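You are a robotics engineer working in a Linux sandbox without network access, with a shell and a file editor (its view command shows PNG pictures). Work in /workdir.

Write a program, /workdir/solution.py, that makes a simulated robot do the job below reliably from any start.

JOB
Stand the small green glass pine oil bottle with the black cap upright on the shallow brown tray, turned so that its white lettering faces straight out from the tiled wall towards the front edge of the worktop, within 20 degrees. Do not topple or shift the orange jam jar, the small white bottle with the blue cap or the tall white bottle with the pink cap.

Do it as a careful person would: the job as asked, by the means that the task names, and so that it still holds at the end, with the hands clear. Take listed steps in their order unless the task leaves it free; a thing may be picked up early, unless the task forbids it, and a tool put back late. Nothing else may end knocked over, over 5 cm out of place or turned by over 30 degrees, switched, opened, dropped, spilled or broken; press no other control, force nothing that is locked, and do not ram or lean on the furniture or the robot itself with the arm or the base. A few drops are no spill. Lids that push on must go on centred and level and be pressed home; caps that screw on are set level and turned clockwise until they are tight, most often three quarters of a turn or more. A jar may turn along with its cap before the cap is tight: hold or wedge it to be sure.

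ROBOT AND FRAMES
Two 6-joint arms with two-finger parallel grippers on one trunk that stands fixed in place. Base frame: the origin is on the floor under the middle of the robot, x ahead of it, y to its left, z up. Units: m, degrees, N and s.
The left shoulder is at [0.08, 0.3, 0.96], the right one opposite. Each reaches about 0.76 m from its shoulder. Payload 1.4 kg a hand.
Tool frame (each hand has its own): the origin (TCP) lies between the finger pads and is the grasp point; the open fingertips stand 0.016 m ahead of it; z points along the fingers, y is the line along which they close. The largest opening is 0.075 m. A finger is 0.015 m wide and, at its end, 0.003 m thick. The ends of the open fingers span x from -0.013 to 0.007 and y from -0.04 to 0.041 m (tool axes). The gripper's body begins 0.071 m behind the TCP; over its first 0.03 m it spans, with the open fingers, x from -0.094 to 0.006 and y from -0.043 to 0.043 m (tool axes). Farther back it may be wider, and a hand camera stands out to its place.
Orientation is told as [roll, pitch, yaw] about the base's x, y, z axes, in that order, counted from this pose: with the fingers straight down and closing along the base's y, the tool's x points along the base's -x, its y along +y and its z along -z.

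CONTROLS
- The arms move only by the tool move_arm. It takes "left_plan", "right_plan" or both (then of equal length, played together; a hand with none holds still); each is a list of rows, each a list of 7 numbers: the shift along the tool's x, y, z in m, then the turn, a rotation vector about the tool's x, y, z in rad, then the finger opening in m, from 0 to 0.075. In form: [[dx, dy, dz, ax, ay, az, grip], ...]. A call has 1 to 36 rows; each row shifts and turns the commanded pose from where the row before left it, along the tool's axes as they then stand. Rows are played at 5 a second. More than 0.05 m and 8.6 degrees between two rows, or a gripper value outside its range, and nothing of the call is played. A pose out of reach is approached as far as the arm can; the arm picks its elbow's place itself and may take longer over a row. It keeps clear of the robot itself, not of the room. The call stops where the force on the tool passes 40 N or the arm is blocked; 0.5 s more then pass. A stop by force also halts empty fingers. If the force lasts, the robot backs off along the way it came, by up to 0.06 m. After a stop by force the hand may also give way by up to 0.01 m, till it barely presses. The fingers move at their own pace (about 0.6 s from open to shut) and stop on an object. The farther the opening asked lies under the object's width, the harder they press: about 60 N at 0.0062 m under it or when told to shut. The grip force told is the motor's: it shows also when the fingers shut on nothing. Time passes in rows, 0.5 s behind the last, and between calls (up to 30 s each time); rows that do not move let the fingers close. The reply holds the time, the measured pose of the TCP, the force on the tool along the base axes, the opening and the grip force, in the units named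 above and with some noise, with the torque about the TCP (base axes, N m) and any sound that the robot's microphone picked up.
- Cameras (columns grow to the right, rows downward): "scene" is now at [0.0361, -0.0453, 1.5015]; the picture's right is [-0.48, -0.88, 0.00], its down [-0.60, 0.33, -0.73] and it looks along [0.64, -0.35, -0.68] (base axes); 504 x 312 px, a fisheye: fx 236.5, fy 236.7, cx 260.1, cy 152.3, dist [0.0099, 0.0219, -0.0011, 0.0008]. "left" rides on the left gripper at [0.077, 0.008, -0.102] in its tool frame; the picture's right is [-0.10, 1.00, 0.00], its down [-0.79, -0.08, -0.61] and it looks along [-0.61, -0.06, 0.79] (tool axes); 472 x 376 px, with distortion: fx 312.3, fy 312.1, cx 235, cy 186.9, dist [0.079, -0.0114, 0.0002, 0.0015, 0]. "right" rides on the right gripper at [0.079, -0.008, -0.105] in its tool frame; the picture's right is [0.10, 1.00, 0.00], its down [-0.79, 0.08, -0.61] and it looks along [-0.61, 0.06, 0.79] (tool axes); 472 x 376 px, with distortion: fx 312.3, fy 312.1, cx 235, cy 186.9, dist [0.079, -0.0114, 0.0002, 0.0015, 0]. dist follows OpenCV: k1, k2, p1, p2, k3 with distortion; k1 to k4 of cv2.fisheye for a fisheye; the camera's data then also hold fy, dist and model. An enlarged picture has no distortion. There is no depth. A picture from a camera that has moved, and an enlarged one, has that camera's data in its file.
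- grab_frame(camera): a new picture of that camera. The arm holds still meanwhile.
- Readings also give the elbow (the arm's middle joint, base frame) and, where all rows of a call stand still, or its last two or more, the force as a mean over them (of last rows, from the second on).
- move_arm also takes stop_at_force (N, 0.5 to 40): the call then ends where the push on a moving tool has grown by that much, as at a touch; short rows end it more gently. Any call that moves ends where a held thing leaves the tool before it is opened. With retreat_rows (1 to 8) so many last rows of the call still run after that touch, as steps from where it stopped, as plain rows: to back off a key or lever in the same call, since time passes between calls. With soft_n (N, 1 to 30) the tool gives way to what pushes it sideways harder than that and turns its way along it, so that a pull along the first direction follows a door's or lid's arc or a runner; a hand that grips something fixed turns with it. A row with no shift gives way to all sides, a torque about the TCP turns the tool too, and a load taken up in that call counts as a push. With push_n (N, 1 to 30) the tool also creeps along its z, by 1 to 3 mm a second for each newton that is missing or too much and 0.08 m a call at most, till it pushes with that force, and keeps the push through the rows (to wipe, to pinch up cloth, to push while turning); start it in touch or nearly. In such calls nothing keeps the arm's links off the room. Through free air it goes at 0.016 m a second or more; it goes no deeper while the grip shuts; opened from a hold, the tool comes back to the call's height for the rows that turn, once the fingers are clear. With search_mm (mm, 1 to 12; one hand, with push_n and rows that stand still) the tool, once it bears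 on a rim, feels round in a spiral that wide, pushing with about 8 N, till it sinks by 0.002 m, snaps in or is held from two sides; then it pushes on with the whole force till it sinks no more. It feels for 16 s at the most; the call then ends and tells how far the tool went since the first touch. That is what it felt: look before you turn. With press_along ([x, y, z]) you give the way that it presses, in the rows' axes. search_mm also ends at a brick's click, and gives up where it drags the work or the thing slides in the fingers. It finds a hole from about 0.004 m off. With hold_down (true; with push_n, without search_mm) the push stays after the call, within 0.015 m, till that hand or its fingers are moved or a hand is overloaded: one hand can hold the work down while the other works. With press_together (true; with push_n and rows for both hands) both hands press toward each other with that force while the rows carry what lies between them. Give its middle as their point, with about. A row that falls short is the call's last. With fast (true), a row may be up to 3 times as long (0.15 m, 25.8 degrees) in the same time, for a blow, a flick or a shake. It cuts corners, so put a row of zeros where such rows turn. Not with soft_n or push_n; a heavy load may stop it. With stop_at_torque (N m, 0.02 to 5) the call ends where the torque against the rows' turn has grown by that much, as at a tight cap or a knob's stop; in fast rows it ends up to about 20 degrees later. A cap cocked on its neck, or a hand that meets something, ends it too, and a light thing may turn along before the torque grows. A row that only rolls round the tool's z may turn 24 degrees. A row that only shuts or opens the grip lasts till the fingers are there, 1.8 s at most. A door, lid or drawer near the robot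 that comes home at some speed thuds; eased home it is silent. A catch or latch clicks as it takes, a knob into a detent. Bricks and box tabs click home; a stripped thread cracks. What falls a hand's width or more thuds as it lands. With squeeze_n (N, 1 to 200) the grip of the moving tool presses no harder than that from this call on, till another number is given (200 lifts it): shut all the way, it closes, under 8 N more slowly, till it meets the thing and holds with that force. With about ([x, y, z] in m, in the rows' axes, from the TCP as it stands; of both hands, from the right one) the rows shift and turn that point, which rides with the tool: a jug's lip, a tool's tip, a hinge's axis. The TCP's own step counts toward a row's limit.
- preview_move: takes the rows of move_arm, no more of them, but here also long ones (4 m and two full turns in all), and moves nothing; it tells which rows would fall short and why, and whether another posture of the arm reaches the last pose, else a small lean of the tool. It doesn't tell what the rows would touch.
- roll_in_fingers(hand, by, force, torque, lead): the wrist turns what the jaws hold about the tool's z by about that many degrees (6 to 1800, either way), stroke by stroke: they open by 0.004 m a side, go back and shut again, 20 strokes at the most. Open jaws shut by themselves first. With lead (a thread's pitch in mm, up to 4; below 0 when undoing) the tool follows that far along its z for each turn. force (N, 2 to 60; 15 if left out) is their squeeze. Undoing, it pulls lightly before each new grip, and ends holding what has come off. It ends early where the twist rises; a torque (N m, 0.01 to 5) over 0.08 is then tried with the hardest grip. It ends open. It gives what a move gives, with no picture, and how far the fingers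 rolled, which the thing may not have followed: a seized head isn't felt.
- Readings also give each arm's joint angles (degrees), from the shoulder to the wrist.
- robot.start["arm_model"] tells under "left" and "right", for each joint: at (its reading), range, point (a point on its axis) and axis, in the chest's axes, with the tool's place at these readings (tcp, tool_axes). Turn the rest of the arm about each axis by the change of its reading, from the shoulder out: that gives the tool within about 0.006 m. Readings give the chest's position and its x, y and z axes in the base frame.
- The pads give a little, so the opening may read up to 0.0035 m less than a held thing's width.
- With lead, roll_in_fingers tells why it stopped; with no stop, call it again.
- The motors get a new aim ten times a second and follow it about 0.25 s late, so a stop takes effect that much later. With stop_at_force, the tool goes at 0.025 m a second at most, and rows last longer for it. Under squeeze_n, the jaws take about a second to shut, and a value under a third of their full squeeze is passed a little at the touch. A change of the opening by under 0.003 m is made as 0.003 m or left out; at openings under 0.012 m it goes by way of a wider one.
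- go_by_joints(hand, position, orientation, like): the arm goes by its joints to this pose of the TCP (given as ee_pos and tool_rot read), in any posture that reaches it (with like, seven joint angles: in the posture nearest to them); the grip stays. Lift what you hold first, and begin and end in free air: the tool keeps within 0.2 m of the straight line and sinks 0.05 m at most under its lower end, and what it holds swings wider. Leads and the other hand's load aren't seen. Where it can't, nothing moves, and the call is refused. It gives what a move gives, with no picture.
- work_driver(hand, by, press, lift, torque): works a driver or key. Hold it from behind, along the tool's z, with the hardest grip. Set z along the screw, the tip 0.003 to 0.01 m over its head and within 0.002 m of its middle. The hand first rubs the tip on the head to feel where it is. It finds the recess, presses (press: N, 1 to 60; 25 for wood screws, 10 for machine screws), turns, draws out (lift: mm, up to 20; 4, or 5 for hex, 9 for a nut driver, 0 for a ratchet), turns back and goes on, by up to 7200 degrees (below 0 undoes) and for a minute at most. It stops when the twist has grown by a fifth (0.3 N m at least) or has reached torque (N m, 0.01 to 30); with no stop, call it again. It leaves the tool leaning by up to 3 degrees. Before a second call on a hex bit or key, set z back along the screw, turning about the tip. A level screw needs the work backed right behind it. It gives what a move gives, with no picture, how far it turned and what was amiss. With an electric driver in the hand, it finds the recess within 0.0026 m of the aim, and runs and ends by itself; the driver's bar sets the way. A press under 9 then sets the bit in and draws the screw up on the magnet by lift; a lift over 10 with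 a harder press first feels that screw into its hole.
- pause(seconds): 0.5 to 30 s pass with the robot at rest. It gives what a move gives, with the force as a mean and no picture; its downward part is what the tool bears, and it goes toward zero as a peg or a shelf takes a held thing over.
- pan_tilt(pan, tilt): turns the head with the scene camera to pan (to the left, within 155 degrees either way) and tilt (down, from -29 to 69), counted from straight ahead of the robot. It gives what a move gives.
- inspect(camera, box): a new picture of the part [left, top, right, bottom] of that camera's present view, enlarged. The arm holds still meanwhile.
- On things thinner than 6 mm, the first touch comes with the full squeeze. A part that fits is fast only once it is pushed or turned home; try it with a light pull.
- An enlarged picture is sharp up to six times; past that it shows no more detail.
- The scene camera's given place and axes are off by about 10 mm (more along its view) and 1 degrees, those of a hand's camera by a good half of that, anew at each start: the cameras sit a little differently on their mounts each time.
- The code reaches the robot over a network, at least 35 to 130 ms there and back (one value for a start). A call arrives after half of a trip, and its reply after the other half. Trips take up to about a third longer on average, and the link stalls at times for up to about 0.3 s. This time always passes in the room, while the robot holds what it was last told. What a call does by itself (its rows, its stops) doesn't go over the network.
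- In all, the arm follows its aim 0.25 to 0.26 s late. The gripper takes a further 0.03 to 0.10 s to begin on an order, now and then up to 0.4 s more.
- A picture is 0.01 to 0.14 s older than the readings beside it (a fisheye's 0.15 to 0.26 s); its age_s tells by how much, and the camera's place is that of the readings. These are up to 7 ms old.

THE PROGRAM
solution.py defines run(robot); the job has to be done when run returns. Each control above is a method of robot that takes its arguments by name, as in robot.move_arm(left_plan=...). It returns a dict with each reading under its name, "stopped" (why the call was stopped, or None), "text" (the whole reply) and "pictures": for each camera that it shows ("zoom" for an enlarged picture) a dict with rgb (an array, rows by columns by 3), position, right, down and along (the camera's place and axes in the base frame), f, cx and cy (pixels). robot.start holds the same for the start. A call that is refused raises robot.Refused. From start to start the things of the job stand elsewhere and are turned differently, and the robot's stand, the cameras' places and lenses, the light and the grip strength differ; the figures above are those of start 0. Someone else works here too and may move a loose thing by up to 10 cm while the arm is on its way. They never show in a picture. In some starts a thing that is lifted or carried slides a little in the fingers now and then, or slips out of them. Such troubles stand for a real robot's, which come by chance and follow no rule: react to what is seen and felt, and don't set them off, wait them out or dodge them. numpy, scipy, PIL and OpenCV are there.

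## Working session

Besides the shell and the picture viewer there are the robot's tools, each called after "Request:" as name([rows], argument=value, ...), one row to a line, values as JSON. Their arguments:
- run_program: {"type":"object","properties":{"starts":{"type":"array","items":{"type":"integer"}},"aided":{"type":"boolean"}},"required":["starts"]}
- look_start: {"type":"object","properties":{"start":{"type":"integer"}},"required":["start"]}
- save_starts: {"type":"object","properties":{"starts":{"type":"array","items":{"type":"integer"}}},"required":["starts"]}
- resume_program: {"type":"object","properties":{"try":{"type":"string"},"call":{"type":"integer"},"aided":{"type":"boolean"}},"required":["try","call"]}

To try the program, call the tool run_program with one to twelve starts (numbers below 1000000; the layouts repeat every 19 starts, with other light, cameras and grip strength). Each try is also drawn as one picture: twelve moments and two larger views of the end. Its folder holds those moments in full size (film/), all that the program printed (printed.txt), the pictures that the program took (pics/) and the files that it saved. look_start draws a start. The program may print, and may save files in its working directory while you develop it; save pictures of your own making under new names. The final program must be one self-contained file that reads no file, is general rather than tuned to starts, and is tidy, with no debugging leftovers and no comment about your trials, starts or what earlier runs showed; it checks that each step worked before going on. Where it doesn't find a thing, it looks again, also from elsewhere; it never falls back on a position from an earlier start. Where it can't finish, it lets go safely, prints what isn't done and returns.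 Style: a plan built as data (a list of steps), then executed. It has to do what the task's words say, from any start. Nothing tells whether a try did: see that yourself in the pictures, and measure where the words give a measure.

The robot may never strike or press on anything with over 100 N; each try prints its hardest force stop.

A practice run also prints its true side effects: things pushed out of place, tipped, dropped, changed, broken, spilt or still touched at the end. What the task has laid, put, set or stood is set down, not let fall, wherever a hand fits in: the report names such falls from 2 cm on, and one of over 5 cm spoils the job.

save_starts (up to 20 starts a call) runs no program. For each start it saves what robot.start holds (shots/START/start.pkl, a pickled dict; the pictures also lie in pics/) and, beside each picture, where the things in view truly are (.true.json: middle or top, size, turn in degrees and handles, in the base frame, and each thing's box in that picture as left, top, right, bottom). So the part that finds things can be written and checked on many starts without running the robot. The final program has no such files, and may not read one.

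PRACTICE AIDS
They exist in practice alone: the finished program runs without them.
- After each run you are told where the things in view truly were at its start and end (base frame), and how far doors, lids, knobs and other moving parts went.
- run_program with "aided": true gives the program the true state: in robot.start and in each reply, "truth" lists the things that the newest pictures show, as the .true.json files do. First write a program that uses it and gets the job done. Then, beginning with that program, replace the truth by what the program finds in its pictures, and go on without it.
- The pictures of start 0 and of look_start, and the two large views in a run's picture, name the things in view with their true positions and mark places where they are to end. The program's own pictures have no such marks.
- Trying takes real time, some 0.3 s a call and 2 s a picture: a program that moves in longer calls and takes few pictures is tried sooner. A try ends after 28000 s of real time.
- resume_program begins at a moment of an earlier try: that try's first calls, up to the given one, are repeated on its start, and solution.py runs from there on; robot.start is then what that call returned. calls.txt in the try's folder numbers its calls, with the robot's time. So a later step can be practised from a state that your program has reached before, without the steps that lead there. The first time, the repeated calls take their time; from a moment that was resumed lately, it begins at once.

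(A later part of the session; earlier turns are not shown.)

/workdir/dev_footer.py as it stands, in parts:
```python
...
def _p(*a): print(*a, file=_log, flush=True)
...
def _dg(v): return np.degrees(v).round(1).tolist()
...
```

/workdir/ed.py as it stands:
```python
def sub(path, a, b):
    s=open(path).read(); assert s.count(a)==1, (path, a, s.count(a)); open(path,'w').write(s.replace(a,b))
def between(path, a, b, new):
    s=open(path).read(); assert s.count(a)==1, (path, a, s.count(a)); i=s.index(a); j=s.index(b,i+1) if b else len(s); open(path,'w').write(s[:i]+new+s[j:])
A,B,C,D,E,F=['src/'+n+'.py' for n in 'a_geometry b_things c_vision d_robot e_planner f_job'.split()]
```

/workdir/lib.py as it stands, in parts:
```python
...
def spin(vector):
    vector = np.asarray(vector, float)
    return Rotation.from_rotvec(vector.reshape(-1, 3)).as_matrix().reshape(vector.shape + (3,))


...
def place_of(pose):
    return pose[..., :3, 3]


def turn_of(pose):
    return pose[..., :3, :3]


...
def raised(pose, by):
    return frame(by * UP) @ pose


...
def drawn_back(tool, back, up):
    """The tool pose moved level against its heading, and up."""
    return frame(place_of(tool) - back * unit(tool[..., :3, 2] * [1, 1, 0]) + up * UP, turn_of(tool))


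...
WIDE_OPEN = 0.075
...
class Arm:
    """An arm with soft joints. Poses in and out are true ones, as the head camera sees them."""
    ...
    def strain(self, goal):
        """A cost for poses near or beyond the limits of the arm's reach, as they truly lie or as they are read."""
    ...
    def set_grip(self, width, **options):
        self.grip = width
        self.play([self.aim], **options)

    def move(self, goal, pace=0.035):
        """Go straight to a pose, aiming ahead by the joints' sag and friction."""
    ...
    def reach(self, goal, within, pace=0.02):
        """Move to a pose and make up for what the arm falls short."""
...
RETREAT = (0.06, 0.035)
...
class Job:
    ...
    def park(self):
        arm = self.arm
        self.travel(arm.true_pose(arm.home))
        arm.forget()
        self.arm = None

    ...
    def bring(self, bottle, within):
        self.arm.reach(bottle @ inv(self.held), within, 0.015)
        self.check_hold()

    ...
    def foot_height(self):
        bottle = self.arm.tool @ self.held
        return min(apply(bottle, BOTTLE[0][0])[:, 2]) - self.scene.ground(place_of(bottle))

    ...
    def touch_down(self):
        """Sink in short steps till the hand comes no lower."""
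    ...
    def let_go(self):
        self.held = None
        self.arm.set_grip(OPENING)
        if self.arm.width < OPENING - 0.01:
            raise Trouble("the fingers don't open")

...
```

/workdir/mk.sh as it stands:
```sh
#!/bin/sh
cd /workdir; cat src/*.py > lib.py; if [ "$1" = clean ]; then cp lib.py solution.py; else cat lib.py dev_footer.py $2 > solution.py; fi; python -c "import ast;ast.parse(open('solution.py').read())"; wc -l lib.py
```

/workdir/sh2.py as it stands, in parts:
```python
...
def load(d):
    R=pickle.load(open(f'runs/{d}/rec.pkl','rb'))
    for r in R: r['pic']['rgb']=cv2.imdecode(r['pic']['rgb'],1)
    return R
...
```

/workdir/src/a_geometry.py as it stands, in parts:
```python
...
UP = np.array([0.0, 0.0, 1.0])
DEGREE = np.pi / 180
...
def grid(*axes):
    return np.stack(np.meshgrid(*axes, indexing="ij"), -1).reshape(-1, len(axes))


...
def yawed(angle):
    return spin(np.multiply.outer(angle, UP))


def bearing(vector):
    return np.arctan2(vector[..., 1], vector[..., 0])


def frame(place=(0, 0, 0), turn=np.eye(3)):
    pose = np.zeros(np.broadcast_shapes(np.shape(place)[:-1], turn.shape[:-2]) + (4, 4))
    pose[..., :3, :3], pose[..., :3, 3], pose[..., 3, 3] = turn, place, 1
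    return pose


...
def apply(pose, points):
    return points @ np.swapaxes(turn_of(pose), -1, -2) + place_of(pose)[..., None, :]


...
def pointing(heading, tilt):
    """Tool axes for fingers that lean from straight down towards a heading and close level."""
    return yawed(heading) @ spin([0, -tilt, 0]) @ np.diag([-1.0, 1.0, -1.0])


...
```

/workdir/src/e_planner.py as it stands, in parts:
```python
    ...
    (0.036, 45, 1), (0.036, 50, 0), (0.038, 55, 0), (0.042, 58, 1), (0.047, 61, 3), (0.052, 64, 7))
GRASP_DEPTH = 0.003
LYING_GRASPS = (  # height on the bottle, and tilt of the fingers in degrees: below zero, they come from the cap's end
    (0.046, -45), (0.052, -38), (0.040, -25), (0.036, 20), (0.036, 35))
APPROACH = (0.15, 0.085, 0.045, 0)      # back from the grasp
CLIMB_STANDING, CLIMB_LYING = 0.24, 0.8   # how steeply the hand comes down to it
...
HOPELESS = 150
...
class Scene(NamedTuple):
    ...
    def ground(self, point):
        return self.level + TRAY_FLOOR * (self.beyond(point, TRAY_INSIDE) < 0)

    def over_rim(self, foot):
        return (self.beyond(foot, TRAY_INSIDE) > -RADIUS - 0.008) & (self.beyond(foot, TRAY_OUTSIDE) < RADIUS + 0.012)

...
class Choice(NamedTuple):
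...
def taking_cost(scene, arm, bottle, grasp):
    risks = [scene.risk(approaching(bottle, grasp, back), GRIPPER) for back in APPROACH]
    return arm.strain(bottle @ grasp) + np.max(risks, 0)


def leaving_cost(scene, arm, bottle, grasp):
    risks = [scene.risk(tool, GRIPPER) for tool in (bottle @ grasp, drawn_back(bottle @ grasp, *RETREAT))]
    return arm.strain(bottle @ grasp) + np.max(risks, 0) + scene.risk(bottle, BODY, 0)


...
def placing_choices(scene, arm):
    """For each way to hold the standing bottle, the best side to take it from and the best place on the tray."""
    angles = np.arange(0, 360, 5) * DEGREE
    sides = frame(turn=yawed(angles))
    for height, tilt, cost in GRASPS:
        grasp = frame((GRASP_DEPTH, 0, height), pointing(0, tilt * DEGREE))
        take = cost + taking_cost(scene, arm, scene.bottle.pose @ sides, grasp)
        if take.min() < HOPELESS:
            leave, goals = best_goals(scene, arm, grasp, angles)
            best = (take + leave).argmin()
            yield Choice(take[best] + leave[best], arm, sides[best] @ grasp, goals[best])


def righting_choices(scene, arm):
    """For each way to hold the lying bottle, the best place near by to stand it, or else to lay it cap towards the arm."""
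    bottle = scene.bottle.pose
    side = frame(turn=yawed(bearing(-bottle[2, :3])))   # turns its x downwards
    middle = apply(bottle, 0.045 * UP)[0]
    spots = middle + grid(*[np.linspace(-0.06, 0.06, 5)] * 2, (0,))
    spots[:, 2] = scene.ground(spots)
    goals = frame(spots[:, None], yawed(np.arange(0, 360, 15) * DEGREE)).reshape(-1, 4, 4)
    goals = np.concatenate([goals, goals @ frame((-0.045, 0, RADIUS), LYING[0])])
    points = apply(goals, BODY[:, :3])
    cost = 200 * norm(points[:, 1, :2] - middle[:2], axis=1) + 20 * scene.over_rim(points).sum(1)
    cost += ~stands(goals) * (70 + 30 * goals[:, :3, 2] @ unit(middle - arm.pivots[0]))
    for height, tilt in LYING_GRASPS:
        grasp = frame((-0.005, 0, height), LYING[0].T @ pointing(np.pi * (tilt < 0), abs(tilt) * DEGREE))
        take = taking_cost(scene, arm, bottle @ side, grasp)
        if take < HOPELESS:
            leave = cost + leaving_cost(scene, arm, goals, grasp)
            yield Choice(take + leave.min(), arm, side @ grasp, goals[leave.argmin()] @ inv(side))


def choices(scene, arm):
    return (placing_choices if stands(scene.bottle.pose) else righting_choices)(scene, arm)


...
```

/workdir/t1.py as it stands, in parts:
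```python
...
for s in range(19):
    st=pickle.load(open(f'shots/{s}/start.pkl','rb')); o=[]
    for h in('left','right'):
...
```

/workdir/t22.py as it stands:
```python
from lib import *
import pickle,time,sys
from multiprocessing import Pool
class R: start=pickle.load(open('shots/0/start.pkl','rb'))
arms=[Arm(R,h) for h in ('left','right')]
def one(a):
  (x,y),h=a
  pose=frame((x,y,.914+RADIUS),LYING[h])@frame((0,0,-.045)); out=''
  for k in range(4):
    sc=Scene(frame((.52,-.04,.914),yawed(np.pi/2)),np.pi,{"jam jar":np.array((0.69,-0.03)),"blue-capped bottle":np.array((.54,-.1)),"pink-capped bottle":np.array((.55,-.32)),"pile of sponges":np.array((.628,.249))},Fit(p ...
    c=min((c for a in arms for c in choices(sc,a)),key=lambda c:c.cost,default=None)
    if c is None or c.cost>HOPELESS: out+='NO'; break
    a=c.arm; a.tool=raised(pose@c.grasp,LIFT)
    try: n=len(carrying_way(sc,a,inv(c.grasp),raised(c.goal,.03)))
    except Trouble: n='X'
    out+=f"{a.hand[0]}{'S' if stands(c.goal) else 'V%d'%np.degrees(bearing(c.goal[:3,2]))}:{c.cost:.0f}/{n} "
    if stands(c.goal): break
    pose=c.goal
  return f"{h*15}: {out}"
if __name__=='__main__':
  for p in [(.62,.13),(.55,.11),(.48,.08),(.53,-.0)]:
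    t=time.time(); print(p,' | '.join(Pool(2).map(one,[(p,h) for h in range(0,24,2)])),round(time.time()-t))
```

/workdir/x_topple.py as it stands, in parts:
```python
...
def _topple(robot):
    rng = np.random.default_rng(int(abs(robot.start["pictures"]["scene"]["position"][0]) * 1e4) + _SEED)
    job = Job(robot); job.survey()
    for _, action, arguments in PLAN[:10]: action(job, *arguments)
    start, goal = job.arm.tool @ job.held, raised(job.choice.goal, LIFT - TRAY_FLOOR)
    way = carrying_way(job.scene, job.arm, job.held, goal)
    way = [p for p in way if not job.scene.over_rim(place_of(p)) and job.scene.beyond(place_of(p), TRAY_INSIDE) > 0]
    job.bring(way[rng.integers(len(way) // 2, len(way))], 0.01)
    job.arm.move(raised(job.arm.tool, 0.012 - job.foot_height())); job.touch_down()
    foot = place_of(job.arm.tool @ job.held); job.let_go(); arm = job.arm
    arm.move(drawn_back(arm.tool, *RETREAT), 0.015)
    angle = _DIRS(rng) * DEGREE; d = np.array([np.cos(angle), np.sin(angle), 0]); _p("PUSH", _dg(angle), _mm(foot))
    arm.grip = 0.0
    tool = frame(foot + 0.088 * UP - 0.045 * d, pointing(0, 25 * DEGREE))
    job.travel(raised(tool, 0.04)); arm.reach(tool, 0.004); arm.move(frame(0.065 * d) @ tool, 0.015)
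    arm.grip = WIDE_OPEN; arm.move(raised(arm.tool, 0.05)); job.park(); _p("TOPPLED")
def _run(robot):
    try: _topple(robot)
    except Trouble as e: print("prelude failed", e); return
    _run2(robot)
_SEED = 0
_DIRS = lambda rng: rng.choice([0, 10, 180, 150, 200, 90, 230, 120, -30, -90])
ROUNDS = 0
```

```bash
cd /workdir && python - <<'E'
from ed import *
between(E,"GRASP_DEPTH = 0.003\n","APPROACH =",'''LYING_GRASPS = ((0.046, 45), (0.052, 52))   # from the cap's end, so that the camera is on top once the bottle stands
DEPTH_STANDING, DEPTH_LYING = 0.003, -0.005   # of the grasp point beyond the bottle's axis
''')
sub(E,"frame((GRASP_DEPTH, 0, height)","frame((DEPTH_STANDING, 0, height)")
between(E,"def righting_choices","def choices",'''def righting_choices(scene, arm):
    """For each way to hold the lying bottle, the best place near by to stand it."""
    bottle = scene.bottle.pose
    side = frame(turn=yawed(bearing(-bottle[2, :3])))   # turns its x downwards
    shifts = grid(*[np.linspace(-0.06, 0.06, 7)] * 2, (0,))
    spots = apply(bottle, 0.045 * UP) + shifts
    spots[:, 2] = scene.ground(spots)
    goals = frame(spots[:, None], yawed(np.arange(0, 360, 10) * DEGREE))
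    cost = 200 * norm(shifts, axis=1) + HOPELESS * scene.over_rim(spots)
    for height, tilt in LYING_GRASPS:
        grasp = frame((DEPTH_LYING, 0, height), pointing(np.pi, -tilt * DEGREE))
        take = taking_cost(scene, arm, bottle @ side, grasp)
        if take < HOPELESS:
            leave = cost[:, None] + leaving_cost(scene, arm, goals, grasp)
            yield Choice(take + leave.min(), arm, side @ grasp, goals.reshape(-1, 4, 4)[leave.argmin()] @ inv(side))


''')
import pickle,glob
H={s:int(abs(pickle.load(open(f'shots/{s}/start.pkl','rb'))["pictures"]["scene"]["position"][0])*1e4) for s in range(19)}
D={H[s]:d for s,d in {0:180,1:150,2:205,4:120,5:5,6:165,8:190,10:-10,12:135,13:215,15:175,16:100}.items()}
sub('x_topple.py',"angle = _DIRS(rng) * DEGREE","angle = _DIRS[int(abs(robot.start['pictures']['scene']['position'][0]) * 1e4)] * DEGREE")
between('x_topple.py',"_DIRS = lambda",None,f"_DIRS = {D}\nROUNDS = 4\n")
E
./mk.sh dev x_topple.py; OMP_NUM_THREADS=1 python t22.py
```

```text
1181 lib.py
(0.62, 0.13) 0: NO | 30: NO | 60: NO | 90: NO | 120: lS:93/18  | 150: lS:26/19  | 180: lS:21/24  | 210: lS:73/24  | 240: NO | 270: NO | 300: NO | 330: NO 3
(0.55, 0.11) 0: NO | 30: NO | 60: NO | 90: lS:95/17  | 120: lS:10/18  | 150: lS:10/18  | 180: lS:10/24  | 210: lS:10/24  | 240: NO | 270: NO | 300: NO | 330: NO 4
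(0.48, 0.08) 0: NO | 30: NO | 60: NO | 90: lS:0/16  | 120: lS:0/16  | 150: lS:17/17  | 180: lS:76/24  | 210: lS:4/24  | 240: rS:13/20  | 270: rS:43/19  | 300: NO | 330: NO 6
(0.53, -0.0) 0: NO | 30: NO | 60: NO | 90: lS:70/18  | 120: lS:17/19  | 150: lS:11/24  | 180: rS:14/24  | 210: rS:12/24  | 240: rS:62/19  | 270: NO | 300: NO | 330: NO 5
```

Request:
run_program(starts=[0,1,2,4,5,10], aided=true)

```text
start 0: the program ran to its end; ended at 91 s after 46 calls; force stops 0; side effects: none; picture: runs/020_start0/film.png
truly, at the start (base frame, m): pine oil bottle middle [0.68, 0.15, 0.959], turned -40.0 degrees; finds tray middle [0.52, -0.04, 0.921], turned -90.0 degrees; ink remover bottle middle [0.54, -0.1, 0.968], turned -90.0 degrees; preserve jar middle [0.69, -0.08, 0.966], turned 12.0 degrees; silk wash bottle middle [0.551, -0.32, 1.005], turned 79.0 degrees; scouring sponge middle [0.628, 0.249, 0.987]; sponge middle [0.625, 0.24, 0.928]; dish cloth middle [0.641, 0.249, 0.953], its own corners [[0.64, 0.297, 0.946], [0.634, 0.291, 0.947], [0.569, 0.276, 0.941], [0.585, 0.281, 0.95]], 38% lying open; room light switch middle [0.245, -0.79, 1.174], turned to 10.0 degrees (shut -10.0, open 10.0); lid middle [0.68, 0.15, 0.997], turned -40.0 degrees; second filling valve middle [0.408, -0.672, 1.368], turned to -0.0 degrees (shut 0.0, open 90.0)
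truly, at the end (base frame, m): pine oil bottle middle [0.606, 0.079, 0.959], turned -55.0 degrees; finds tray middle [0.52, -0.04, 0.921], turned -90.0 degrees; ink remover bottle middle [0.54, -0.1, 0.968], turned -90.0 degrees; preserve jar middle [0.69, -0.08, 0.966], turned 12.0 degrees; silk wash bottle middle [0.551, -0.32, 1.005], turned 79.0 degrees; lid middle [0.606, 0.079, 0.997], turned -55.0 degrees; scouring sponge middle [0.628, 0.249, 0.987]; sponge middle [0.625, 0.24, 0.928]; dish cloth middle [0.641, 0.249, 0.953], its own corners [[0.64, 0.297, 0.946], [0.634, 0.291, 0.947], [0.569, 0.276, 0.941], [0.585, 0.281, 0.95]], 38% lying open; bin bag roll middle [0.795, 0.085, 0.943], turned -93.0 degrees; tap spout middle [0.731, 0.436, 1.105], turned to -37.0 degrees (shut -37.0, open 20.0); hot tap middle [0.805, 0.44, 0.957], turned to -0.0 degrees (shut 0.0, open 90.0); second filling valve middle [0.408, -0.672, 1.368], turned to -0.0 degrees (shut 0.0, open 90.0); sink plug middle [0.802, 0.469, 0.927], turned -90.0 degrees
truly, parts that move: room light switch turns from -10 (shut) to 10 (open) degrees: 10 at the start, 10 to 10 on the way, 10 at the end; second filling valve turns from 0 (shut) to 90 (open) degrees: -0 at the start, -0 to -0 on the way, -0 at the end; tap spout turns from -37 (shut) to 20 (open) degrees: -37 at the start, -37 to -37 on the way, -37 at the end; cold tap turns from 0 (shut) to 90 (open) degrees: 0 at the start, 0 to 0 on the way, 0 at the end; hot tap turns from 0 (shut) to 90 (open) degrees: -0 at the start, -0 to -0 on the way, -0 at the end
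prelude failed the left hand stays 0.074 m from where it is sent

start 1: the program ran to its end; ended at 92 s after 47 calls; force stops 0; side effects: none; picture: runs/020_start1/film.png
truly, at the start (base frame, m): pine oil bottle middle [0.68, 0.15, 0.959], turned -40.0 degrees; finds tray middle [0.52, -0.04, 0.921], turned -90.0 degrees; ink remover bottle middle [0.54, -0.1, 0.968], turned -90.0 degrees; preserve jar middle [0.672, -0.003, 0.966], turned -45.0 degrees; silk wash bottle middle [0.577, -0.256, 1.005], turned 31.0 degrees; scouring sponge middle [0.628, 0.249, 0.987]; sponge middle [0.625, 0.24, 0.928]; dish cloth middle [0.641, 0.249, 0.953], its own corners [[0.64, 0.297, 0.946], [0.634, 0.291, 0.947], [0.569, 0.276, 0.941], [0.585, 0.281, 0.95]], 38% lying open; lid middle [0.68, 0.15, 0.997], turned -40.0 degrees
truly, at the end (base frame, m): pine oil bottle middle [0.618, 0.091, 0.959], turned -52.0 degrees; finds tray middle [0.52, -0.04, 0.921], turned -90.0 degrees; ink remover bottle middle [0.54, -0.1, 0.968], turned -90.0 degrees; preserve jar middle [0.672, -0.003, 0.966], turned -45.0 degrees; silk wash bottle middle [0.577, -0.256, 1.005], turned 31.0 degrees; lid middle [0.618, 0.091, 0.997], turned -52.0 degrees; scouring sponge middle [0.628, 0.249, 0.987]; sponge middle [0.625, 0.24, 0.928]; dish cloth middle [0.641, 0.249, 0.953], its own corners [[0.64, 0.297, 0.946], [0.634, 0.291, 0.947], [0.569, 0.276, 0.941], [0.585, 0.281, 0.95]], 38% lying open; bin bag roll middle [0.795, 0.085, 0.943], turned -93.0 degrees; room light switch middle [0.245, -0.79, 1.174], turned to 10.0 degrees (shut -10.0, open 10.0); tap spout middle [0.731, 0.436, 1.105], turned to -37.0 degrees (shut -37.0, open 20.0); hot tap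 middle [0.805, 0.44, 0.957], turned to -0.0 degrees (shut 0.0, open 90.0); second filling valve middle [0.408, -0.672, 1.368], turned to -0.0 degrees (shut 0.0, open 90.0)
truly, parts that move: tap spout turns from -37 (shut) to 20 (open) degrees: -37 at the start, -37 to -37 on the way, -37 at the end; cold tap turns from 0 (shut) to 90 (open) degrees: 0 at the start, 0 to 0 on the way, 0 at the end; hot tap turns from 0 (shut) to 90 (open) degrees: -0 at the start, -0 to -0 on the way, -0 at the end; room light switch turns from -10 (shut) to 10 (open) degrees: 10 at the start, 10 to 10 on the way, 10 at the end; second filling valve turns from 0 (shut) to 90 (open) degrees: -0 at the start, -0 to -0 on the way, -0 at the end
prelude failed the left hand stays 0.076 m from where it is sent

start 2: the program ran to its end; ended at 91 s after 46 calls; force stops 0; side effects: none; picture: runs/020_start2/film.png
truly, at the start (base frame, m): pine oil bottle middle [0.68, 0.15, 0.959], turned -40.0 degrees; finds tray middle [0.52, -0.04, 0.921], turned -90.0 degrees; ink remover bottle middle [0.54, -0.1, 0.968], turned -90.0 degrees; preserve jar middle [0.684, -0.023, 0.966], turned -1.0 degrees; silk wash bottle middle [0.583, -0.219, 1.005], turned -102.0 degrees; scouring sponge middle [0.628, 0.249, 0.987]; sponge middle [0.625, 0.24, 0.928]; dish cloth middle [0.641, 0.249, 0.953], its own corners [[0.64, 0.297, 0.946], [0.634, 0.291, 0.947], [0.569, 0.276, 0.941], [0.585, 0.281, 0.95]], 38% lying open; room light switch middle [0.245, -0.79, 1.174], turned to 10.0 degrees (shut -10.0, open 10.0); lid middle [0.68, 0.15, 0.997], turned -40.0 degrees; second filling valve middle [0.408, -0.672, 1.368], turned to -0.0 degrees (shut 0.0, open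 90.0)
truly, at the end (base frame, m): pine oil bottle middle [0.616, 0.091, 0.959], turned -53.0 degrees; finds tray middle [0.52, -0.04, 0.921], turned -90.0 degrees; ink remover bottle middle [0.54, -0.1, 0.968], turned -90.0 degrees; preserve jar middle [0.684, -0.023, 0.966], turned -1.0 degrees; silk wash bottle middle [0.583, -0.219, 1.005], turned -102.0 degrees; lid middle [0.616, 0.091, 0.997], turned -53.0 degrees; scouring sponge middle [0.628, 0.249, 0.987]; dish cloth middle [0.641, 0.249, 0.953], its own corners [[0.64, 0.297, 0.946], [0.634, 0.291, 0.947], [0.569, 0.276, 0.941], [0.585, 0.281, 0.95]], 38% lying open; sponge middle [0.625, 0.24, 0.928]; bin bag roll middle [0.795, 0.085, 0.943], turned -93.0 degrees; tap spout middle [0.731, 0.436, 1.105], turned to -37.0 degrees (shut -37.0, open 20.0); room light switch middle [0.245, -0.79, 1.174], turned to 10.0 degrees (shut -10.0, open 10.0); hot tap middle [0.805, 0.44, 0.957], turned to -0.0 degrees (shut 0.0, open 90.0); second filling valve middle [0.408, -0.672, 1.368], turned to -0.0 degrees (shut 0.0, open 90.0)
truly, parts that move: room light switch turns from -10 (shut) to 10 (open) degrees: 10 at the start, 10 to 10 on the way, 10 at the end; second filling valve turns from 0 (shut) to 90 (open) degrees: -0 at the start, -0 to -0 on the way, -0 at the end; tap spout turns from -37 (shut) to 20 (open) degrees: -37 at the start, -37 to -37 on the way, -37 at the end; cold tap turns from 0 (shut) to 90 (open) degrees: 0 at the start, 0 to 0 on the way, 0 at the end; hot tap turns from 0 (shut) to 90 (open) degrees: -0 at the start, -0 to -0 on the way, -0 at the end
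prelude failed the left hand stays 0.081 m from where it is sent

start 4: the program ran to its end; ended at 90 s after 45 calls; force stops 0; side effects: none; picture: runs/020_start4/film.png
truly, at the start (base frame, m): pine oil bottle middle [0.68, 0.15, 0.959], turned -40.0 degrees; finds tray middle [0.52, -0.04, 0.921], turned -90.0 degrees; ink remover bottle middle [0.54, -0.1, 0.968], turned -90.0 degrees; preserve jar middle [0.636, -0.069, 0.966], turned 139.0 degrees; silk wash bottle middle [0.561, -0.288, 1.005], turned 146.0 degrees; scouring sponge middle [0.628, 0.249, 0.987]; sponge middle [0.625, 0.24, 0.928]; dish cloth middle [0.641, 0.249, 0.953], its own corners [[0.64, 0.297, 0.946], [0.634, 0.291, 0.947], [0.569, 0.276, 0.941], [0.585, 0.281, 0.95]], 38% lying open; room light switch middle [0.245, -0.79, 1.174], turned to 10.0 degrees (shut -10.0, open 10.0); lid middle [0.68, 0.15, 0.997], turned -40.0 degrees; second filling valve middle [0.408, -0.672, 1.368], turned to -0.0 degrees (shut 0.0, open 90.0)
truly, at the end (base frame, m): pine oil bottle middle [0.613, 0.091, 0.959], turned -52.0 degrees; finds tray middle [0.52, -0.04, 0.921], turned -90.0 degrees; ink remover bottle middle [0.54, -0.1, 0.968], turned -90.0 degrees; preserve jar middle [0.636, -0.069, 0.966], turned 139.0 degrees; silk wash bottle middle [0.561, -0.288, 1.005], turned 146.0 degrees; lid middle [0.613, 0.091, 0.997], turned -52.0 degrees; sponge middle [0.625, 0.24, 0.928]; dish cloth middle [0.641, 0.249, 0.953], its own corners [[0.64, 0.297, 0.946], [0.634, 0.291, 0.947], [0.569, 0.276, 0.941], [0.585, 0.281, 0.95]], 38% lying open; bin bag roll middle [0.795, 0.085, 0.943], turned -93.0 degrees; cold tap middle [0.805, 0.32, 0.957], turned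 to 0.0 degrees (shut 0.0, open 90.0); room light switch middle [0.245, -0.79, 1.174], turned to 10.0 degrees (shut -10.0, open 10.0); tap spout middle [0.731, 0.436, 1.105], turned to -37.0 degrees (shut -37.0, open 20.0); hot tap middle [0.805, 0.44, 0.957], turned to -0.0 degrees (shut 0.0, open 90.0); second filling valve middle [0.408, -0.672, 1.368], turned to -0.0 degrees (shut 0.0, open 90.0)
truly, parts that move: room light switch turns from -10 (shut) to 10 (open) degrees: 10 at the start, 10 to 10 on the way, 10 at the end; second filling valve turns from 0 (shut) to 90 (open) degrees: -0 at the start, -0 to -0 on the way, -0 at the end; tap spout turns from -37 (shut) to 20 (open) degrees: -37 at the start, -37 to -37 on the way, -37 at the end; cold tap turns from 0 (shut) to 90 (open) degrees: 0 at the start, 0 to 0 on the way, 0 at the end; hot tap turns from 0 (shut) to 90 (open) degrees: -0 at the start, -0 to -0 on the way, -0 at the end
prelude failed the left hand stays 0.074 m from where it is sent

start 5: the program ran to its end; ended at 85 s after 45 calls; force stops 0; side effects: none; picture: runs/020_start5/film.png
truly, at the start (base frame, m): pine oil bottle middle [0.68, 0.15, 0.959], turned -40.0 degrees; finds tray middle [0.52, -0.04, 0.921], turned -90.0 degrees; ink remover bottle middle [0.54, -0.1, 0.968], turned -90.0 degrees; preserve jar middle [0.683, -0.144, 0.966], turned 75.0 degrees; silk wash bottle middle [0.566, -0.321, 1.005], turned -158.0 degrees; scouring sponge middle [0.628, 0.249, 0.987]; sponge middle [0.625, 0.24, 0.928]; dish cloth middle [0.641, 0.249, 0.953], its own corners [[0.64, 0.297, 0.946], [0.634, 0.291, 0.947], [0.569, 0.276, 0.941], [0.585, 0.281, 0.95]], 38% lying open
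truly, at the end (base frame, m): pine oil bottle middle [0.627, 0.104, 0.959], turned -48.0 degrees; finds tray middle [0.52, -0.04, 0.921], turned -90.0 degrees; ink remover bottle middle [0.54, -0.1, 0.968], turned -90.0 degrees; preserve jar middle [0.683, -0.144, 0.966], turned 75.0 degrees; silk wash bottle middle [0.566, -0.321, 1.005], turned -158.0 degrees; lid middle [0.627, 0.104, 0.997], turned -48.0 degrees; scouring sponge middle [0.628, 0.249, 0.987]; sponge middle [0.625, 0.24, 0.928]; dish cloth middle [0.641, 0.249, 0.953], its own corners [[0.64, 0.297, 0.946], [0.634, 0.291, 0.947], [0.569, 0.276, 0.941], [0.585, 0.281, 0.95]], 38% lying open; bin bag roll middle [0.795, 0.085, 0.943], turned -93.0 degrees; room light switch middle [0.245, -0.79, 1.174], turned to 10.0 degrees (shut -10.0, open 10.0); tap spout middle [0.731, 0.436, 1.105], turned to -37.0 degrees (shut -37.0, open 20.0); hot tap middle [0.805, 0.44, 0.957], turned to -0.0 degrees (shut 0.0, open 90.0); second filling valve middle [0.408, -0.672, 1.368], turned to -0.0 degrees (shut 0.0, open 90.0); sink plug middle [0.802, 0.469, 0.927], turned -90.0 degrees
truly, parts that move: tap spout turns from -37 (shut) to 20 (open) degrees: -37 at the start, -37 to -37 on the way, -37 at the end; cold tap turns from 0 (shut) to 90 (open) degrees: 0 at the start, 0 to 0 on the way, 0 at the end; hot tap turns from 0 (shut) to 90 (open) degrees: -0 at the start, -0 to -0 on the way, -0 at the end; room light switch turns from -10 (shut) to 10 (open) degrees: 10 at the start, 10 to 10 on the way, 10 at the end; second filling valve turns from 0 (shut) to 90 (open) degrees: -0 at the start, -0 to -0 on the way, -0 at the end
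prelude failed the left hand stays 0.036 m from where it is sent

start 10: the program ran to its end; ended at 87 s after 47 calls; force stops 0; side effects: none; picture: runs/020_start10/film.png
truly, at the start (base frame, m): pine oil bottle middle [0.68, 0.15, 0.959], turned -40.0 degrees; finds tray middle [0.52, -0.04, 0.921], turned -90.0 degrees; ink remover bottle middle [0.54, -0.1, 0.968], turned -90.0 degrees; preserve jar middle [0.645, -0.114, 0.966], turned 155.0 degrees; silk wash bottle middle [0.588, -0.297, 1.005], turned -152.0 degrees; scouring sponge middle [0.628, 0.249, 0.987]; sponge middle [0.625, 0.24, 0.928]; dish cloth middle [0.641, 0.249, 0.953], its own corners [[0.64, 0.297, 0.946], [0.634, 0.291, 0.947], [0.569, 0.276, 0.941], [0.585, 0.281, 0.95]], 38% lying open; room light switch middle [0.245, -0.79, 1.174], turned to 10.0 degrees (shut -10.0, open 10.0); lid middle [0.68, 0.15, 0.997], turned -40.0 degrees; second filling valve middle [0.408, -0.672, 1.368], turned to -0.0 degrees (shut 0.0, open 90.0)
truly, at the end (base frame, m): pine oil bottle middle [0.616, 0.092, 0.959], turned -53.0 degrees; finds tray middle [0.52, -0.04, 0.921], turned -90.0 degrees; ink remover bottle middle [0.54, -0.1, 0.968], turned -90.0 degrees; preserve jar middle [0.645, -0.114, 0.966], turned 155.0 degrees; silk wash bottle middle [0.588, -0.297, 1.005], turned -152.0 degrees; lid middle [0.616, 0.092, 0.997], turned -53.0 degrees; scouring sponge middle [0.628, 0.249, 0.987]; sponge middle [0.625, 0.24, 0.928]; dish cloth middle [0.641, 0.249, 0.953], its own corners [[0.64, 0.297, 0.946], [0.634, 0.291, 0.947], [0.569, 0.276, 0.941], [0.585, 0.281, 0.95]], 38% lying open; bin bag roll middle [0.795, 0.085, 0.943], turned -93.0 degrees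; room light switch middle [0.245, -0.79, 1.174], turned to 10.0 degrees (shut -10.0, open 10.0); tap spout middle [0.731, 0.436, 1.105], turned to -37.0 degrees (shut -37.0, open 20.0); hot tap middle [0.805, 0.44, 0.957], turned to -0.0 degrees (shut 0.0, open 90.0); second filling valve middle [0.408, -0.672, 1.368], turned to -0.0 degrees (shut 0.0, open 90.0)
truly, parts that move: room light switch turns from -10 (shut) to 10 (open) degrees: 10 at the start, 10 to 10 on the way, 10 at the end; second filling valve turns from 0 (shut) to 90 (open) degrees: -0 at the start, -0 to -0 on the way, -0 at the end; tap spout turns from -37 (shut) to 20 (open) degrees: -37 at the start, -37 to -37 on the way, -37 at the end; cold tap turns from 0 (shut) to 90 (open) degrees: 0 at the start, 0 to 0 on the way, 0 at the end; hot tap turns from 0 (shut) to 90 (open) degrees: -0 at the start, -0 to -0 on the way, -0 at the end
prelude failed the left hand stays 0.030 m from where it is sent
```

```bash
cd /workdir && python - <<'E'
from ed import *
between('x_topple.py',"    start, goal = job.arm.tool @ job.held","def _run(robot):",'''    arm = job.arm; angle = _DIRS[int(abs(robot.start['pictures']['scene']['position'][0]) * 1e4)] * DEGREE
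    d = np.array([np.cos(angle), np.sin(angle), 0]); now = arm.tool @ job.held; away = d[0] > 0.3
    xs = np.arange(0.60, 0.5, -0.01) - 0.06 * away
    level = job.scene.level; t0 = place_of(job.scene.tray) - [0.52, -0.04, level]
    feet = frame(t0 + np.c_[xs, np.full(len(xs), 0.12), np.full(len(xs), level)], yawed(-20 * DEGREE) @ turn_of(now))
    tipped = frame(place_of(feet) + 0.014 * UP, spin(np.cross(UP, d) * 31 * DEGREE) @ turn_of(feet))
    k = 0 if away else np.argmax(arm.strain(tipped @ inv(job.held)) < 18); _p("PUSH", _dg(angle), xs[k])
    job.bring(raised(feet[k], 0.03), 0.01)
    if away:
        arm.move(raised(arm.tool, 0.012 - job.foot_height())); job.touch_down(); foot = place_of(arm.tool @ job.held); job.let_go()
        arm.move(drawn_back(arm.tool, *RETREAT), 0.015); arm.set_grip(0.0)
        tool = frame(foot + 0.085 * UP - 0.05 * d, turn_of(arm.tool)); arm.reach(tool, 0.006); arm.move(frame(0.07 * d) @ tool, 0.015)
    else:
        arm.reach(tipped[k] @ inv(job.held), 0.006); job.held = None; arm.set_grip(WIDE_OPEN)
    arm.grip = WIDE_OPEN; arm.move(drawn_back(arm.tool, 0.02, 0.06)); job.park(); _p("TOPPLED")
''')
from lib import *
import pickle
class R: start=pickle.load(open('shots/0/start.pkl','rb'))
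arm=Arm(R,'left'); g=frame((.003,0,.042),pointing(0,58*DEGREE))
for a in (100,120,150,180,205,215):
    d=np.array([np.cos(a*DEGREE),np.sin(a*DEGREE),0]); xs=np.arange(0.60,0.5,-0.01)
    tp=frame(np.c_[xs,xs*0+.12,xs*0+.928],spin(np.cross(UP,d)*31*DEGREE)@yawed(-12*DEGREE)); print(a,arm.strain(tp@g).round())
E
./mk.sh dev x_topple.py
```

```text
100 [0. 0. 0. 0. 0. 0. 0. 0. 0. 0.]
120 [0. 0. 0. 0. 0. 0. 0. 0. 0. 0.]
150 [0. 0. 0. 0. 0. 0. 0. 0. 0. 0.]
180 [0. 0. 0. 0. 0. 0. 0. 0. 0. 0.]
205 [0. 0. 0. 0. 0. 0. 0. 0. 0. 0.]
215 [0. 0. 0. 0. 0. 0. 0. 0. 0. 0.]
1181 lib.py
```

Request:
run_program(starts=[0,1,2,4,5], aided=true)

```text
start 0: the program ran to its end; ended at 66 s after 33 calls; force stops 0; side effects: pine oil tipped; pine oil is still touched; picture: runs/021_start0/film.png
truly, at the start (base frame, m): pine oil bottle middle [0.68, 0.15, 0.959], turned -40.0 degrees; finds tray middle [0.52, -0.04, 0.921], turned -90.0 degrees; ink remover bottle middle [0.54, -0.1, 0.968], turned -90.0 degrees; preserve jar middle [0.69, -0.08, 0.966], turned 12.0 degrees; silk wash bottle middle [0.551, -0.32, 1.005], turned 79.0 degrees; scouring sponge middle [0.628, 0.249, 0.987]; sponge middle [0.625, 0.24, 0.928]; dish cloth middle [0.641, 0.249, 0.953], its own corners [[0.64, 0.297, 0.946], [0.634, 0.291, 0.947], [0.569, 0.276, 0.941], [0.585, 0.281, 0.95]], 38% lying open; room light switch middle [0.245, -0.79, 1.174], turned to 10.0 degrees (shut -10.0, open 10.0); lid middle [0.68, 0.15, 0.997], turned -40.0 degrees; second filling valve middle [0.408, -0.672, 1.368], turned to -0.0 degrees (shut 0.0, open 90.0)
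truly, at the end (base frame, m): pine oil bottle middle [0.583, 0.116, 1.031], turned -66.0 degrees; finds tray middle [0.52, -0.04, 0.921], turned -90.0 degrees; ink remover bottle middle [0.54, -0.1, 0.968], turned -90.0 degrees; preserve jar middle [0.69, -0.08, 0.966], turned 12.0 degrees; silk wash bottle middle [0.551, -0.32, 1.005], turned 79.0 degrees; lid middle [0.558, 0.118, 1.06], turned -66.0 degrees; scouring sponge middle [0.628, 0.249, 0.987]; dish cloth middle [0.641, 0.249, 0.953], its own corners [[0.64, 0.297, 0.946], [0.634, 0.291, 0.947], [0.569, 0.276, 0.941], [0.585, 0.281, 0.95]], 38% lying open; sponge middle [0.625, 0.24, 0.928]; bin bag roll middle [0.795, 0.085, 0.943], turned -93.0 degrees; cold tap middle [0.805, 0.32, 0.957], turned to 0.0 degrees (shut 0.0, open 90.0); tap spout middle [0.731, 0.436, 1.105], turned to -37.0 degrees (shut -37.0, open 20.0); hot tap middle [0.805, 0.44, 0.957], turned to -0.0 degrees (shut 0.0, open 90.0); second filling valve middle [0.408, -0.672, 1.368], turned to -0.0 degrees (shut 0.0, open 90.0); sink plug middle [0.802, 0.469, 0.927], turned -90.0 degrees
truly, parts that move: room light switch turns from -10 (shut) to 10 (open) degrees: 10 at the start, 10 to 10 on the way, 10 at the end; second filling valve turns from 0 (shut) to 90 (open) degrees: -0 at the start, -0 to -0 on the way, -0 at the end; tap spout turns from -37 (shut) to 20 (open) degrees: -37 at the start, -37 to -37 on the way, -37 at the end; cold tap turns from 0 (shut) to 90 (open) degrees: 0 at the start, 0 to 0 on the way, 0 at the end; hot tap turns from 0 (shut) to 90 (open) degrees: -0 at the start, -0 to -0 on the way, -0 at the end
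prelude failed the left hand stays 0.067 m from where it is sent

start 1: the program ran to its end; ended at 64 s after 33 calls; force stops 0; side effects: pine oil is still touched; picture: runs/021_start1/film.png
truly, at the start (base frame, m): pine oil bottle middle [0.68, 0.15, 0.959], turned -40.0 degrees; finds tray middle [0.52, -0.04, 0.921], turned -90.0 degrees; ink remover bottle middle [0.54, -0.1, 0.968], turned -90.0 degrees; preserve jar middle [0.672, -0.003, 0.966], turned -45.0 degrees; silk wash bottle middle [0.577, -0.256, 1.005], turned 31.0 degrees; scouring sponge middle [0.628, 0.249, 0.987]; sponge middle [0.625, 0.24, 0.928]; dish cloth middle [0.641, 0.249, 0.953], its own corners [[0.64, 0.297, 0.946], [0.634, 0.291, 0.947], [0.569, 0.276, 0.941], [0.585, 0.281, 0.95]], 38% lying open; lid middle [0.68, 0.15, 0.997], turned -40.0 degrees
truly, at the end (base frame, m): pine oil bottle middle [0.597, 0.145, 0.998], turned -61.0 degrees; finds tray middle [0.52, -0.04, 0.921], turned -90.0 degrees; ink remover bottle middle [0.54, -0.1, 0.968], turned -90.0 degrees; preserve jar middle [0.672, -0.003, 0.966], turned -45.0 degrees; silk wash bottle middle [0.577, -0.256, 1.005], turned 31.0 degrees; lid middle [0.586, 0.163, 1.03], turned -61.0 degrees; scouring sponge middle [0.628, 0.249, 0.987]; dish cloth middle [0.641, 0.249, 0.953], its own corners [[0.64, 0.297, 0.946], [0.634, 0.291, 0.947], [0.569, 0.276, 0.941], [0.585, 0.281, 0.95]], 38% lying open; sponge middle [0.625, 0.24, 0.928]; bin bag roll middle [0.795, 0.085, 0.943], turned -93.0 degrees; cold tap middle [0.805, 0.32, 0.957], turned to 0.0 degrees (shut 0.0, open 90.0); tap spout middle [0.731, 0.436, 1.105], turned to -37.0 degrees (shut -37.0, open 20.0); room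 light switch middle [0.245, -0.79, 1.174], turned to 10.0 degrees (shut -10.0, open 10.0); hot tap middle [0.805, 0.44, 0.957], turned to -0.0 degrees (shut 0.0, open 90.0); sink plug middle [0.802, 0.469, 0.927], turned -90.0 degrees; second filling valve middle [0.408, -0.672, 1.368], turned to -0.0 degrees (shut 0.0, open 90.0)
truly, parts that move: tap spout turns from -37 (shut) to 20 (open) degrees: -37 at the start, -37 to -37 on the way, -37 at the end; cold tap turns from 0 (shut) to 90 (open) degrees: 0 at the start, 0 to 0 on the way, 0 at the end; hot tap turns from 0 (shut) to 90 (open) degrees: -0 at the start, -0 to -0 on the way, -0 at the end; room light switch turns from -10 (shut) to 10 (open) degrees: 10 at the start, 10 to 10 on the way, 10 at the end; second filling valve turns from 0 (shut) to 90 (open) degrees: -0 at the start, -0 to -0 on the way, -0 at the end
prelude failed the left hand stays 0.032 m from where it is sent

start 2: the program ran to its end; ended at 63 s after 33 calls; force stops 0; side effects: pine oil is still touched; picture: runs/021_start2/film.png
truly, at the start (base frame, m): pine oil bottle middle [0.68, 0.15, 0.959], turned -40.0 degrees; finds tray middle [0.52, -0.04, 0.921], turned -90.0 degrees; ink remover bottle middle [0.54, -0.1, 0.968], turned -90.0 degrees; preserve jar middle [0.684, -0.023, 0.966], turned -1.0 degrees; silk wash bottle middle [0.583, -0.219, 1.005], turned -102.0 degrees; scouring sponge middle [0.628, 0.249, 0.987]; sponge middle [0.625, 0.24, 0.928]; dish cloth middle [0.641, 0.249, 0.953], its own corners [[0.64, 0.297, 0.946], [0.634, 0.291, 0.947], [0.569, 0.276, 0.941], [0.585, 0.281, 0.95]], 38% lying open; room light switch middle [0.245, -0.79, 1.174], turned to 10.0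 degrees (shut -10.0, open 10.0); lid middle [0.68, 0.15, 0.997], turned -40.0 degrees; second filling valve middle [0.408, -0.672, 1.368], turned to -0.0 degrees (shut 0.0, open 90.0)
truly, at the end (base frame, m): pine oil bottle middle [0.575, 0.107, 1.001], turned -62.0 degrees; finds tray middle [0.52, -0.04, 0.921], turned -90.0 degrees; ink remover bottle middle [0.54, -0.1, 0.968], turned -90.0 degrees; preserve jar middle [0.684, -0.023, 0.966], turned -1.0 degrees; silk wash bottle middle [0.583, -0.219, 1.005], turned -102.0 degrees; lid middle [0.554, 0.1, 1.032], turned -62.0 degrees; scouring sponge middle [0.628, 0.249, 0.987]; sponge middle [0.625, 0.24, 0.928]; dish cloth middle [0.641, 0.249, 0.953], its own corners [[0.64, 0.297, 0.946], [0.634, 0.291, 0.947], [0.569, 0.276, 0.941], [0.585, 0.281, 0.95]], 38% lying open; bin bag roll middle [0.795, 0.085, 0.943], turned -93.0 degrees; cold tap middle [0.805, 0.32, 0.957], turned to 0.0 degrees (shut 0.0, open 90.0); room light switch middle [0.245, -0.79, 1.174], turned to 10.0 degrees (shut -10.0, open 10.0); tap spout middle [0.731, 0.436, 1.105], turned to -37.0 degrees (shut -37.0, open 20.0); hot tap middle [0.805, 0.44, 0.957], turned to -0.0 degrees (shut 0.0, open 90.0); second filling valve middle [0.408, -0.672, 1.368], turned to -0.0 degrees (shut 0.0, open 90.0); sink plug middle [0.802, 0.469, 0.927], turned -90.0 degrees
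truly, parts that move: room light switch turns from -10 (shut) to 10 (open) degrees: 10 at the start, 10 to 10 on the way, 10 at the end; second filling valve turns from 0 (shut) to 90 (open) degrees: -0 at the start, -0 to -0 on the way, -0 at the end; tap spout turns from -37 (shut) to 20 (open) degrees: -37 at the start, -37 to -37 on the way, -37 at the end; cold tap turns from 0 (shut) to 90 (open) degrees: 0 at the start, 0 to 0 on the way, 0 at the end; hot tap turns from 0 (shut) to 90 (open) degrees: -0 at the start, -0 to -0 on the way, -0 at the end
prelude failed the left hand stays 0.034 m from where it is sent

start 4: the program ran to its end; ended at 69 s after 34 calls; force stops 0; side effects: pine oil tipped; pine oil is still touched; picture: runs/021_start4/film.png
truly, at the start (base frame, m): pine oil bottle middle [0.68, 0.15, 0.959], turned -40.0 degrees; finds tray middle [0.52, -0.04, 0.921], turned -90.0 degrees; ink remover bottle middle [0.54, -0.1, 0.968], turned -90.0 degrees; preserve jar middle [0.636, -0.069, 0.966], turned 139.0 degrees; silk wash bottle middle [0.561, -0.288, 1.005], turned 146.0 degrees; scouring sponge middle [0.628, 0.249, 0.987]; sponge middle [0.625, 0.24, 0.928]; dish cloth middle [0.641, 0.249, 0.953], its own corners [[0.64, 0.297, 0.946], [0.634, 0.291, 0.947], [0.569, 0.276, 0.941], [0.585, 0.281, 0.95]], 38% lying open; room light switch middle [0.245, -0.79, 1.174], turned to 10.0 degrees (shut -10.0, open 10.0); lid middle [0.68, 0.15, 0.997], turned -40.0 degrees; second filling valve middle [0.408, -0.672, 1.368], turned to -0.0 degrees (shut 0.0, open 90.0)
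truly, at the end (base frame, m): pine oil bottle middle [0.59, 0.147, 1.006], turned -63.0 degrees; finds tray middle [0.52, -0.04, 0.921], turned -90.0 degrees; ink remover bottle middle [0.54, -0.1, 0.968], turned -90.0 degrees; preserve jar middle [0.636, -0.069, 0.966], turned 139.0 degrees; silk wash bottle middle [0.561, -0.288, 1.005], turned 146.0 degrees; lid middle [0.575, 0.165, 1.036], turned -63.0 degrees; scouring sponge middle [0.628, 0.249, 0.987]; dish cloth middle [0.641, 0.249, 0.953], its own corners [[0.64, 0.297, 0.946], [0.634, 0.291, 0.947], [0.569, 0.276, 0.941], [0.585, 0.281, 0.95]], 38% lying open; sponge middle [0.625, 0.24, 0.928]; bin bag roll middle [0.795, 0.085, 0.943], turned -93.0 degrees; cold tap middle [0.805, 0.32, 0.957], turned to 0.0 degrees (shut 0.0, open 90.0); tap spout middle [0.731, 0.436, 1.105], turned to -37.0 degrees (shut -37.0, open 20.0); room light switch middle [0.245, -0.79, 1.174], turned to 10.0 degrees (shut -10.0, open 10.0); hot tap middle [0.805, 0.44, 0.957], turned to -0.0 degrees (shut 0.0, open 90.0); sink plug middle [0.802, 0.469, 0.927], turned -90.0 degrees; second filling valve middle [0.408, -0.672, 1.368], turned to -0.0 degrees (shut 0.0, open 90.0)
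truly, parts that move: room light switch turns from -10 (shut) to 10 (open) degrees: 10 at the start, 10 to 10 on the way, 10 at the end; second filling valve turns from 0 (shut) to 90 (open) degrees: -0 at the start, -0 to -0 on the way, -0 at the end; tap spout turns from -37 (shut) to 20 (open) degrees: -37 at the start, -37 to -37 on the way, -37 at the end; cold tap turns from 0 (shut) to 90 (open) degrees: 0 at the start, 0 to 0 on the way, 0 at the end; hot tap turns from 0 (shut) to 90 (open) degrees: -0 at the start, -0 to -0 on the way, -0 at the end
prelude failed the left hand stays 0.047 m from where it is sent

start 5: the program ran to its end; ended at 98 s after 64 calls; force stops 0; side effects: pine oil tipped; picture: runs/021_start5/film.png
truly, at the start (base frame, m): pine oil bottle middle [0.68, 0.15, 0.959], turned -40.0 degrees; finds tray middle [0.52, -0.04, 0.921], turned -90.0 degrees; ink remover bottle middle [0.54, -0.1, 0.968], turned -90.0 degrees; preserve jar middle [0.683, -0.144, 0.966], turned 75.0 degrees; silk wash bottle middle [0.566, -0.321, 1.005], turned -158.0 degrees; scouring sponge middle [0.628, 0.249, 0.987]; sponge middle [0.625, 0.24, 0.928]; dish cloth middle [0.641, 0.249, 0.953], its own corners [[0.64, 0.297, 0.946], [0.634, 0.291, 0.947], [0.569, 0.276, 0.941], [0.585, 0.281, 0.95]], 38% lying open
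truly, at the end (base frame, m): pine oil bottle middle [0.615, 0.096, 0.932], turned 108.0 degrees; finds tray middle [0.52, -0.04, 0.921], turned -90.0 degrees; ink remover bottle middle [0.54, -0.1, 0.968], turned -90.0 degrees; preserve jar middle [0.683, -0.144, 0.966], turned 75.0 degrees; silk wash bottle middle [0.566, -0.321, 1.005], turned -158.0 degrees; scouring sponge middle [0.628, 0.249, 0.987]; sponge middle [0.625, 0.24, 0.928]; dish cloth middle [0.641, 0.249, 0.953], its own corners [[0.64, 0.297, 0.946], [0.634, 0.291, 0.947], [0.569, 0.276, 0.941], [0.585, 0.281, 0.95]], 38% lying open; room light switch middle [0.245, -0.79, 1.174], turned to 10.0 degrees (shut -10.0, open 10.0); lid middle [0.652, 0.108, 0.932], turned 108.0 degrees; second filling valve middle [0.408, -0.672, 1.368], turned to -0.0 degrees (shut 0.0, open 90.0)
truly, parts that move: tap spout turns from -37 (shut) to 20 (open) degrees: -37 at the start, -37 to -37 on the way, -37 at the end; cold tap turns from 0 (shut) to 90 (open) degrees: 0 at the start, 0 to 0 on the way, 0 at the end; hot tap turns from 0 (shut) to 90 (open) degrees: -0 at the start, -0 to -0 on the way, -0 at the end; room light switch turns from -10 (shut) to 10 (open) degrees: 10 at the start, 10 to 10 on the way, 10 at the end; second filling valve turns from 0 (shut) to 90 (open) degrees: -0 at the start, -0 to -0 on the way, -0 at the end
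Could not choose a hand: no hand can get at the bottle and the tray safely.
Could not choose a hand: no hand can get at the bottle and the tray safely.
Could not choose a hand: no hand can get at the bottle and the tray safely.
Could not choose a hand: no hand can get at the bottle and the tray safely.
Not done: the bottle is not upright; the bottle is not on the tray; the bottle is not facing out from the wall.
```

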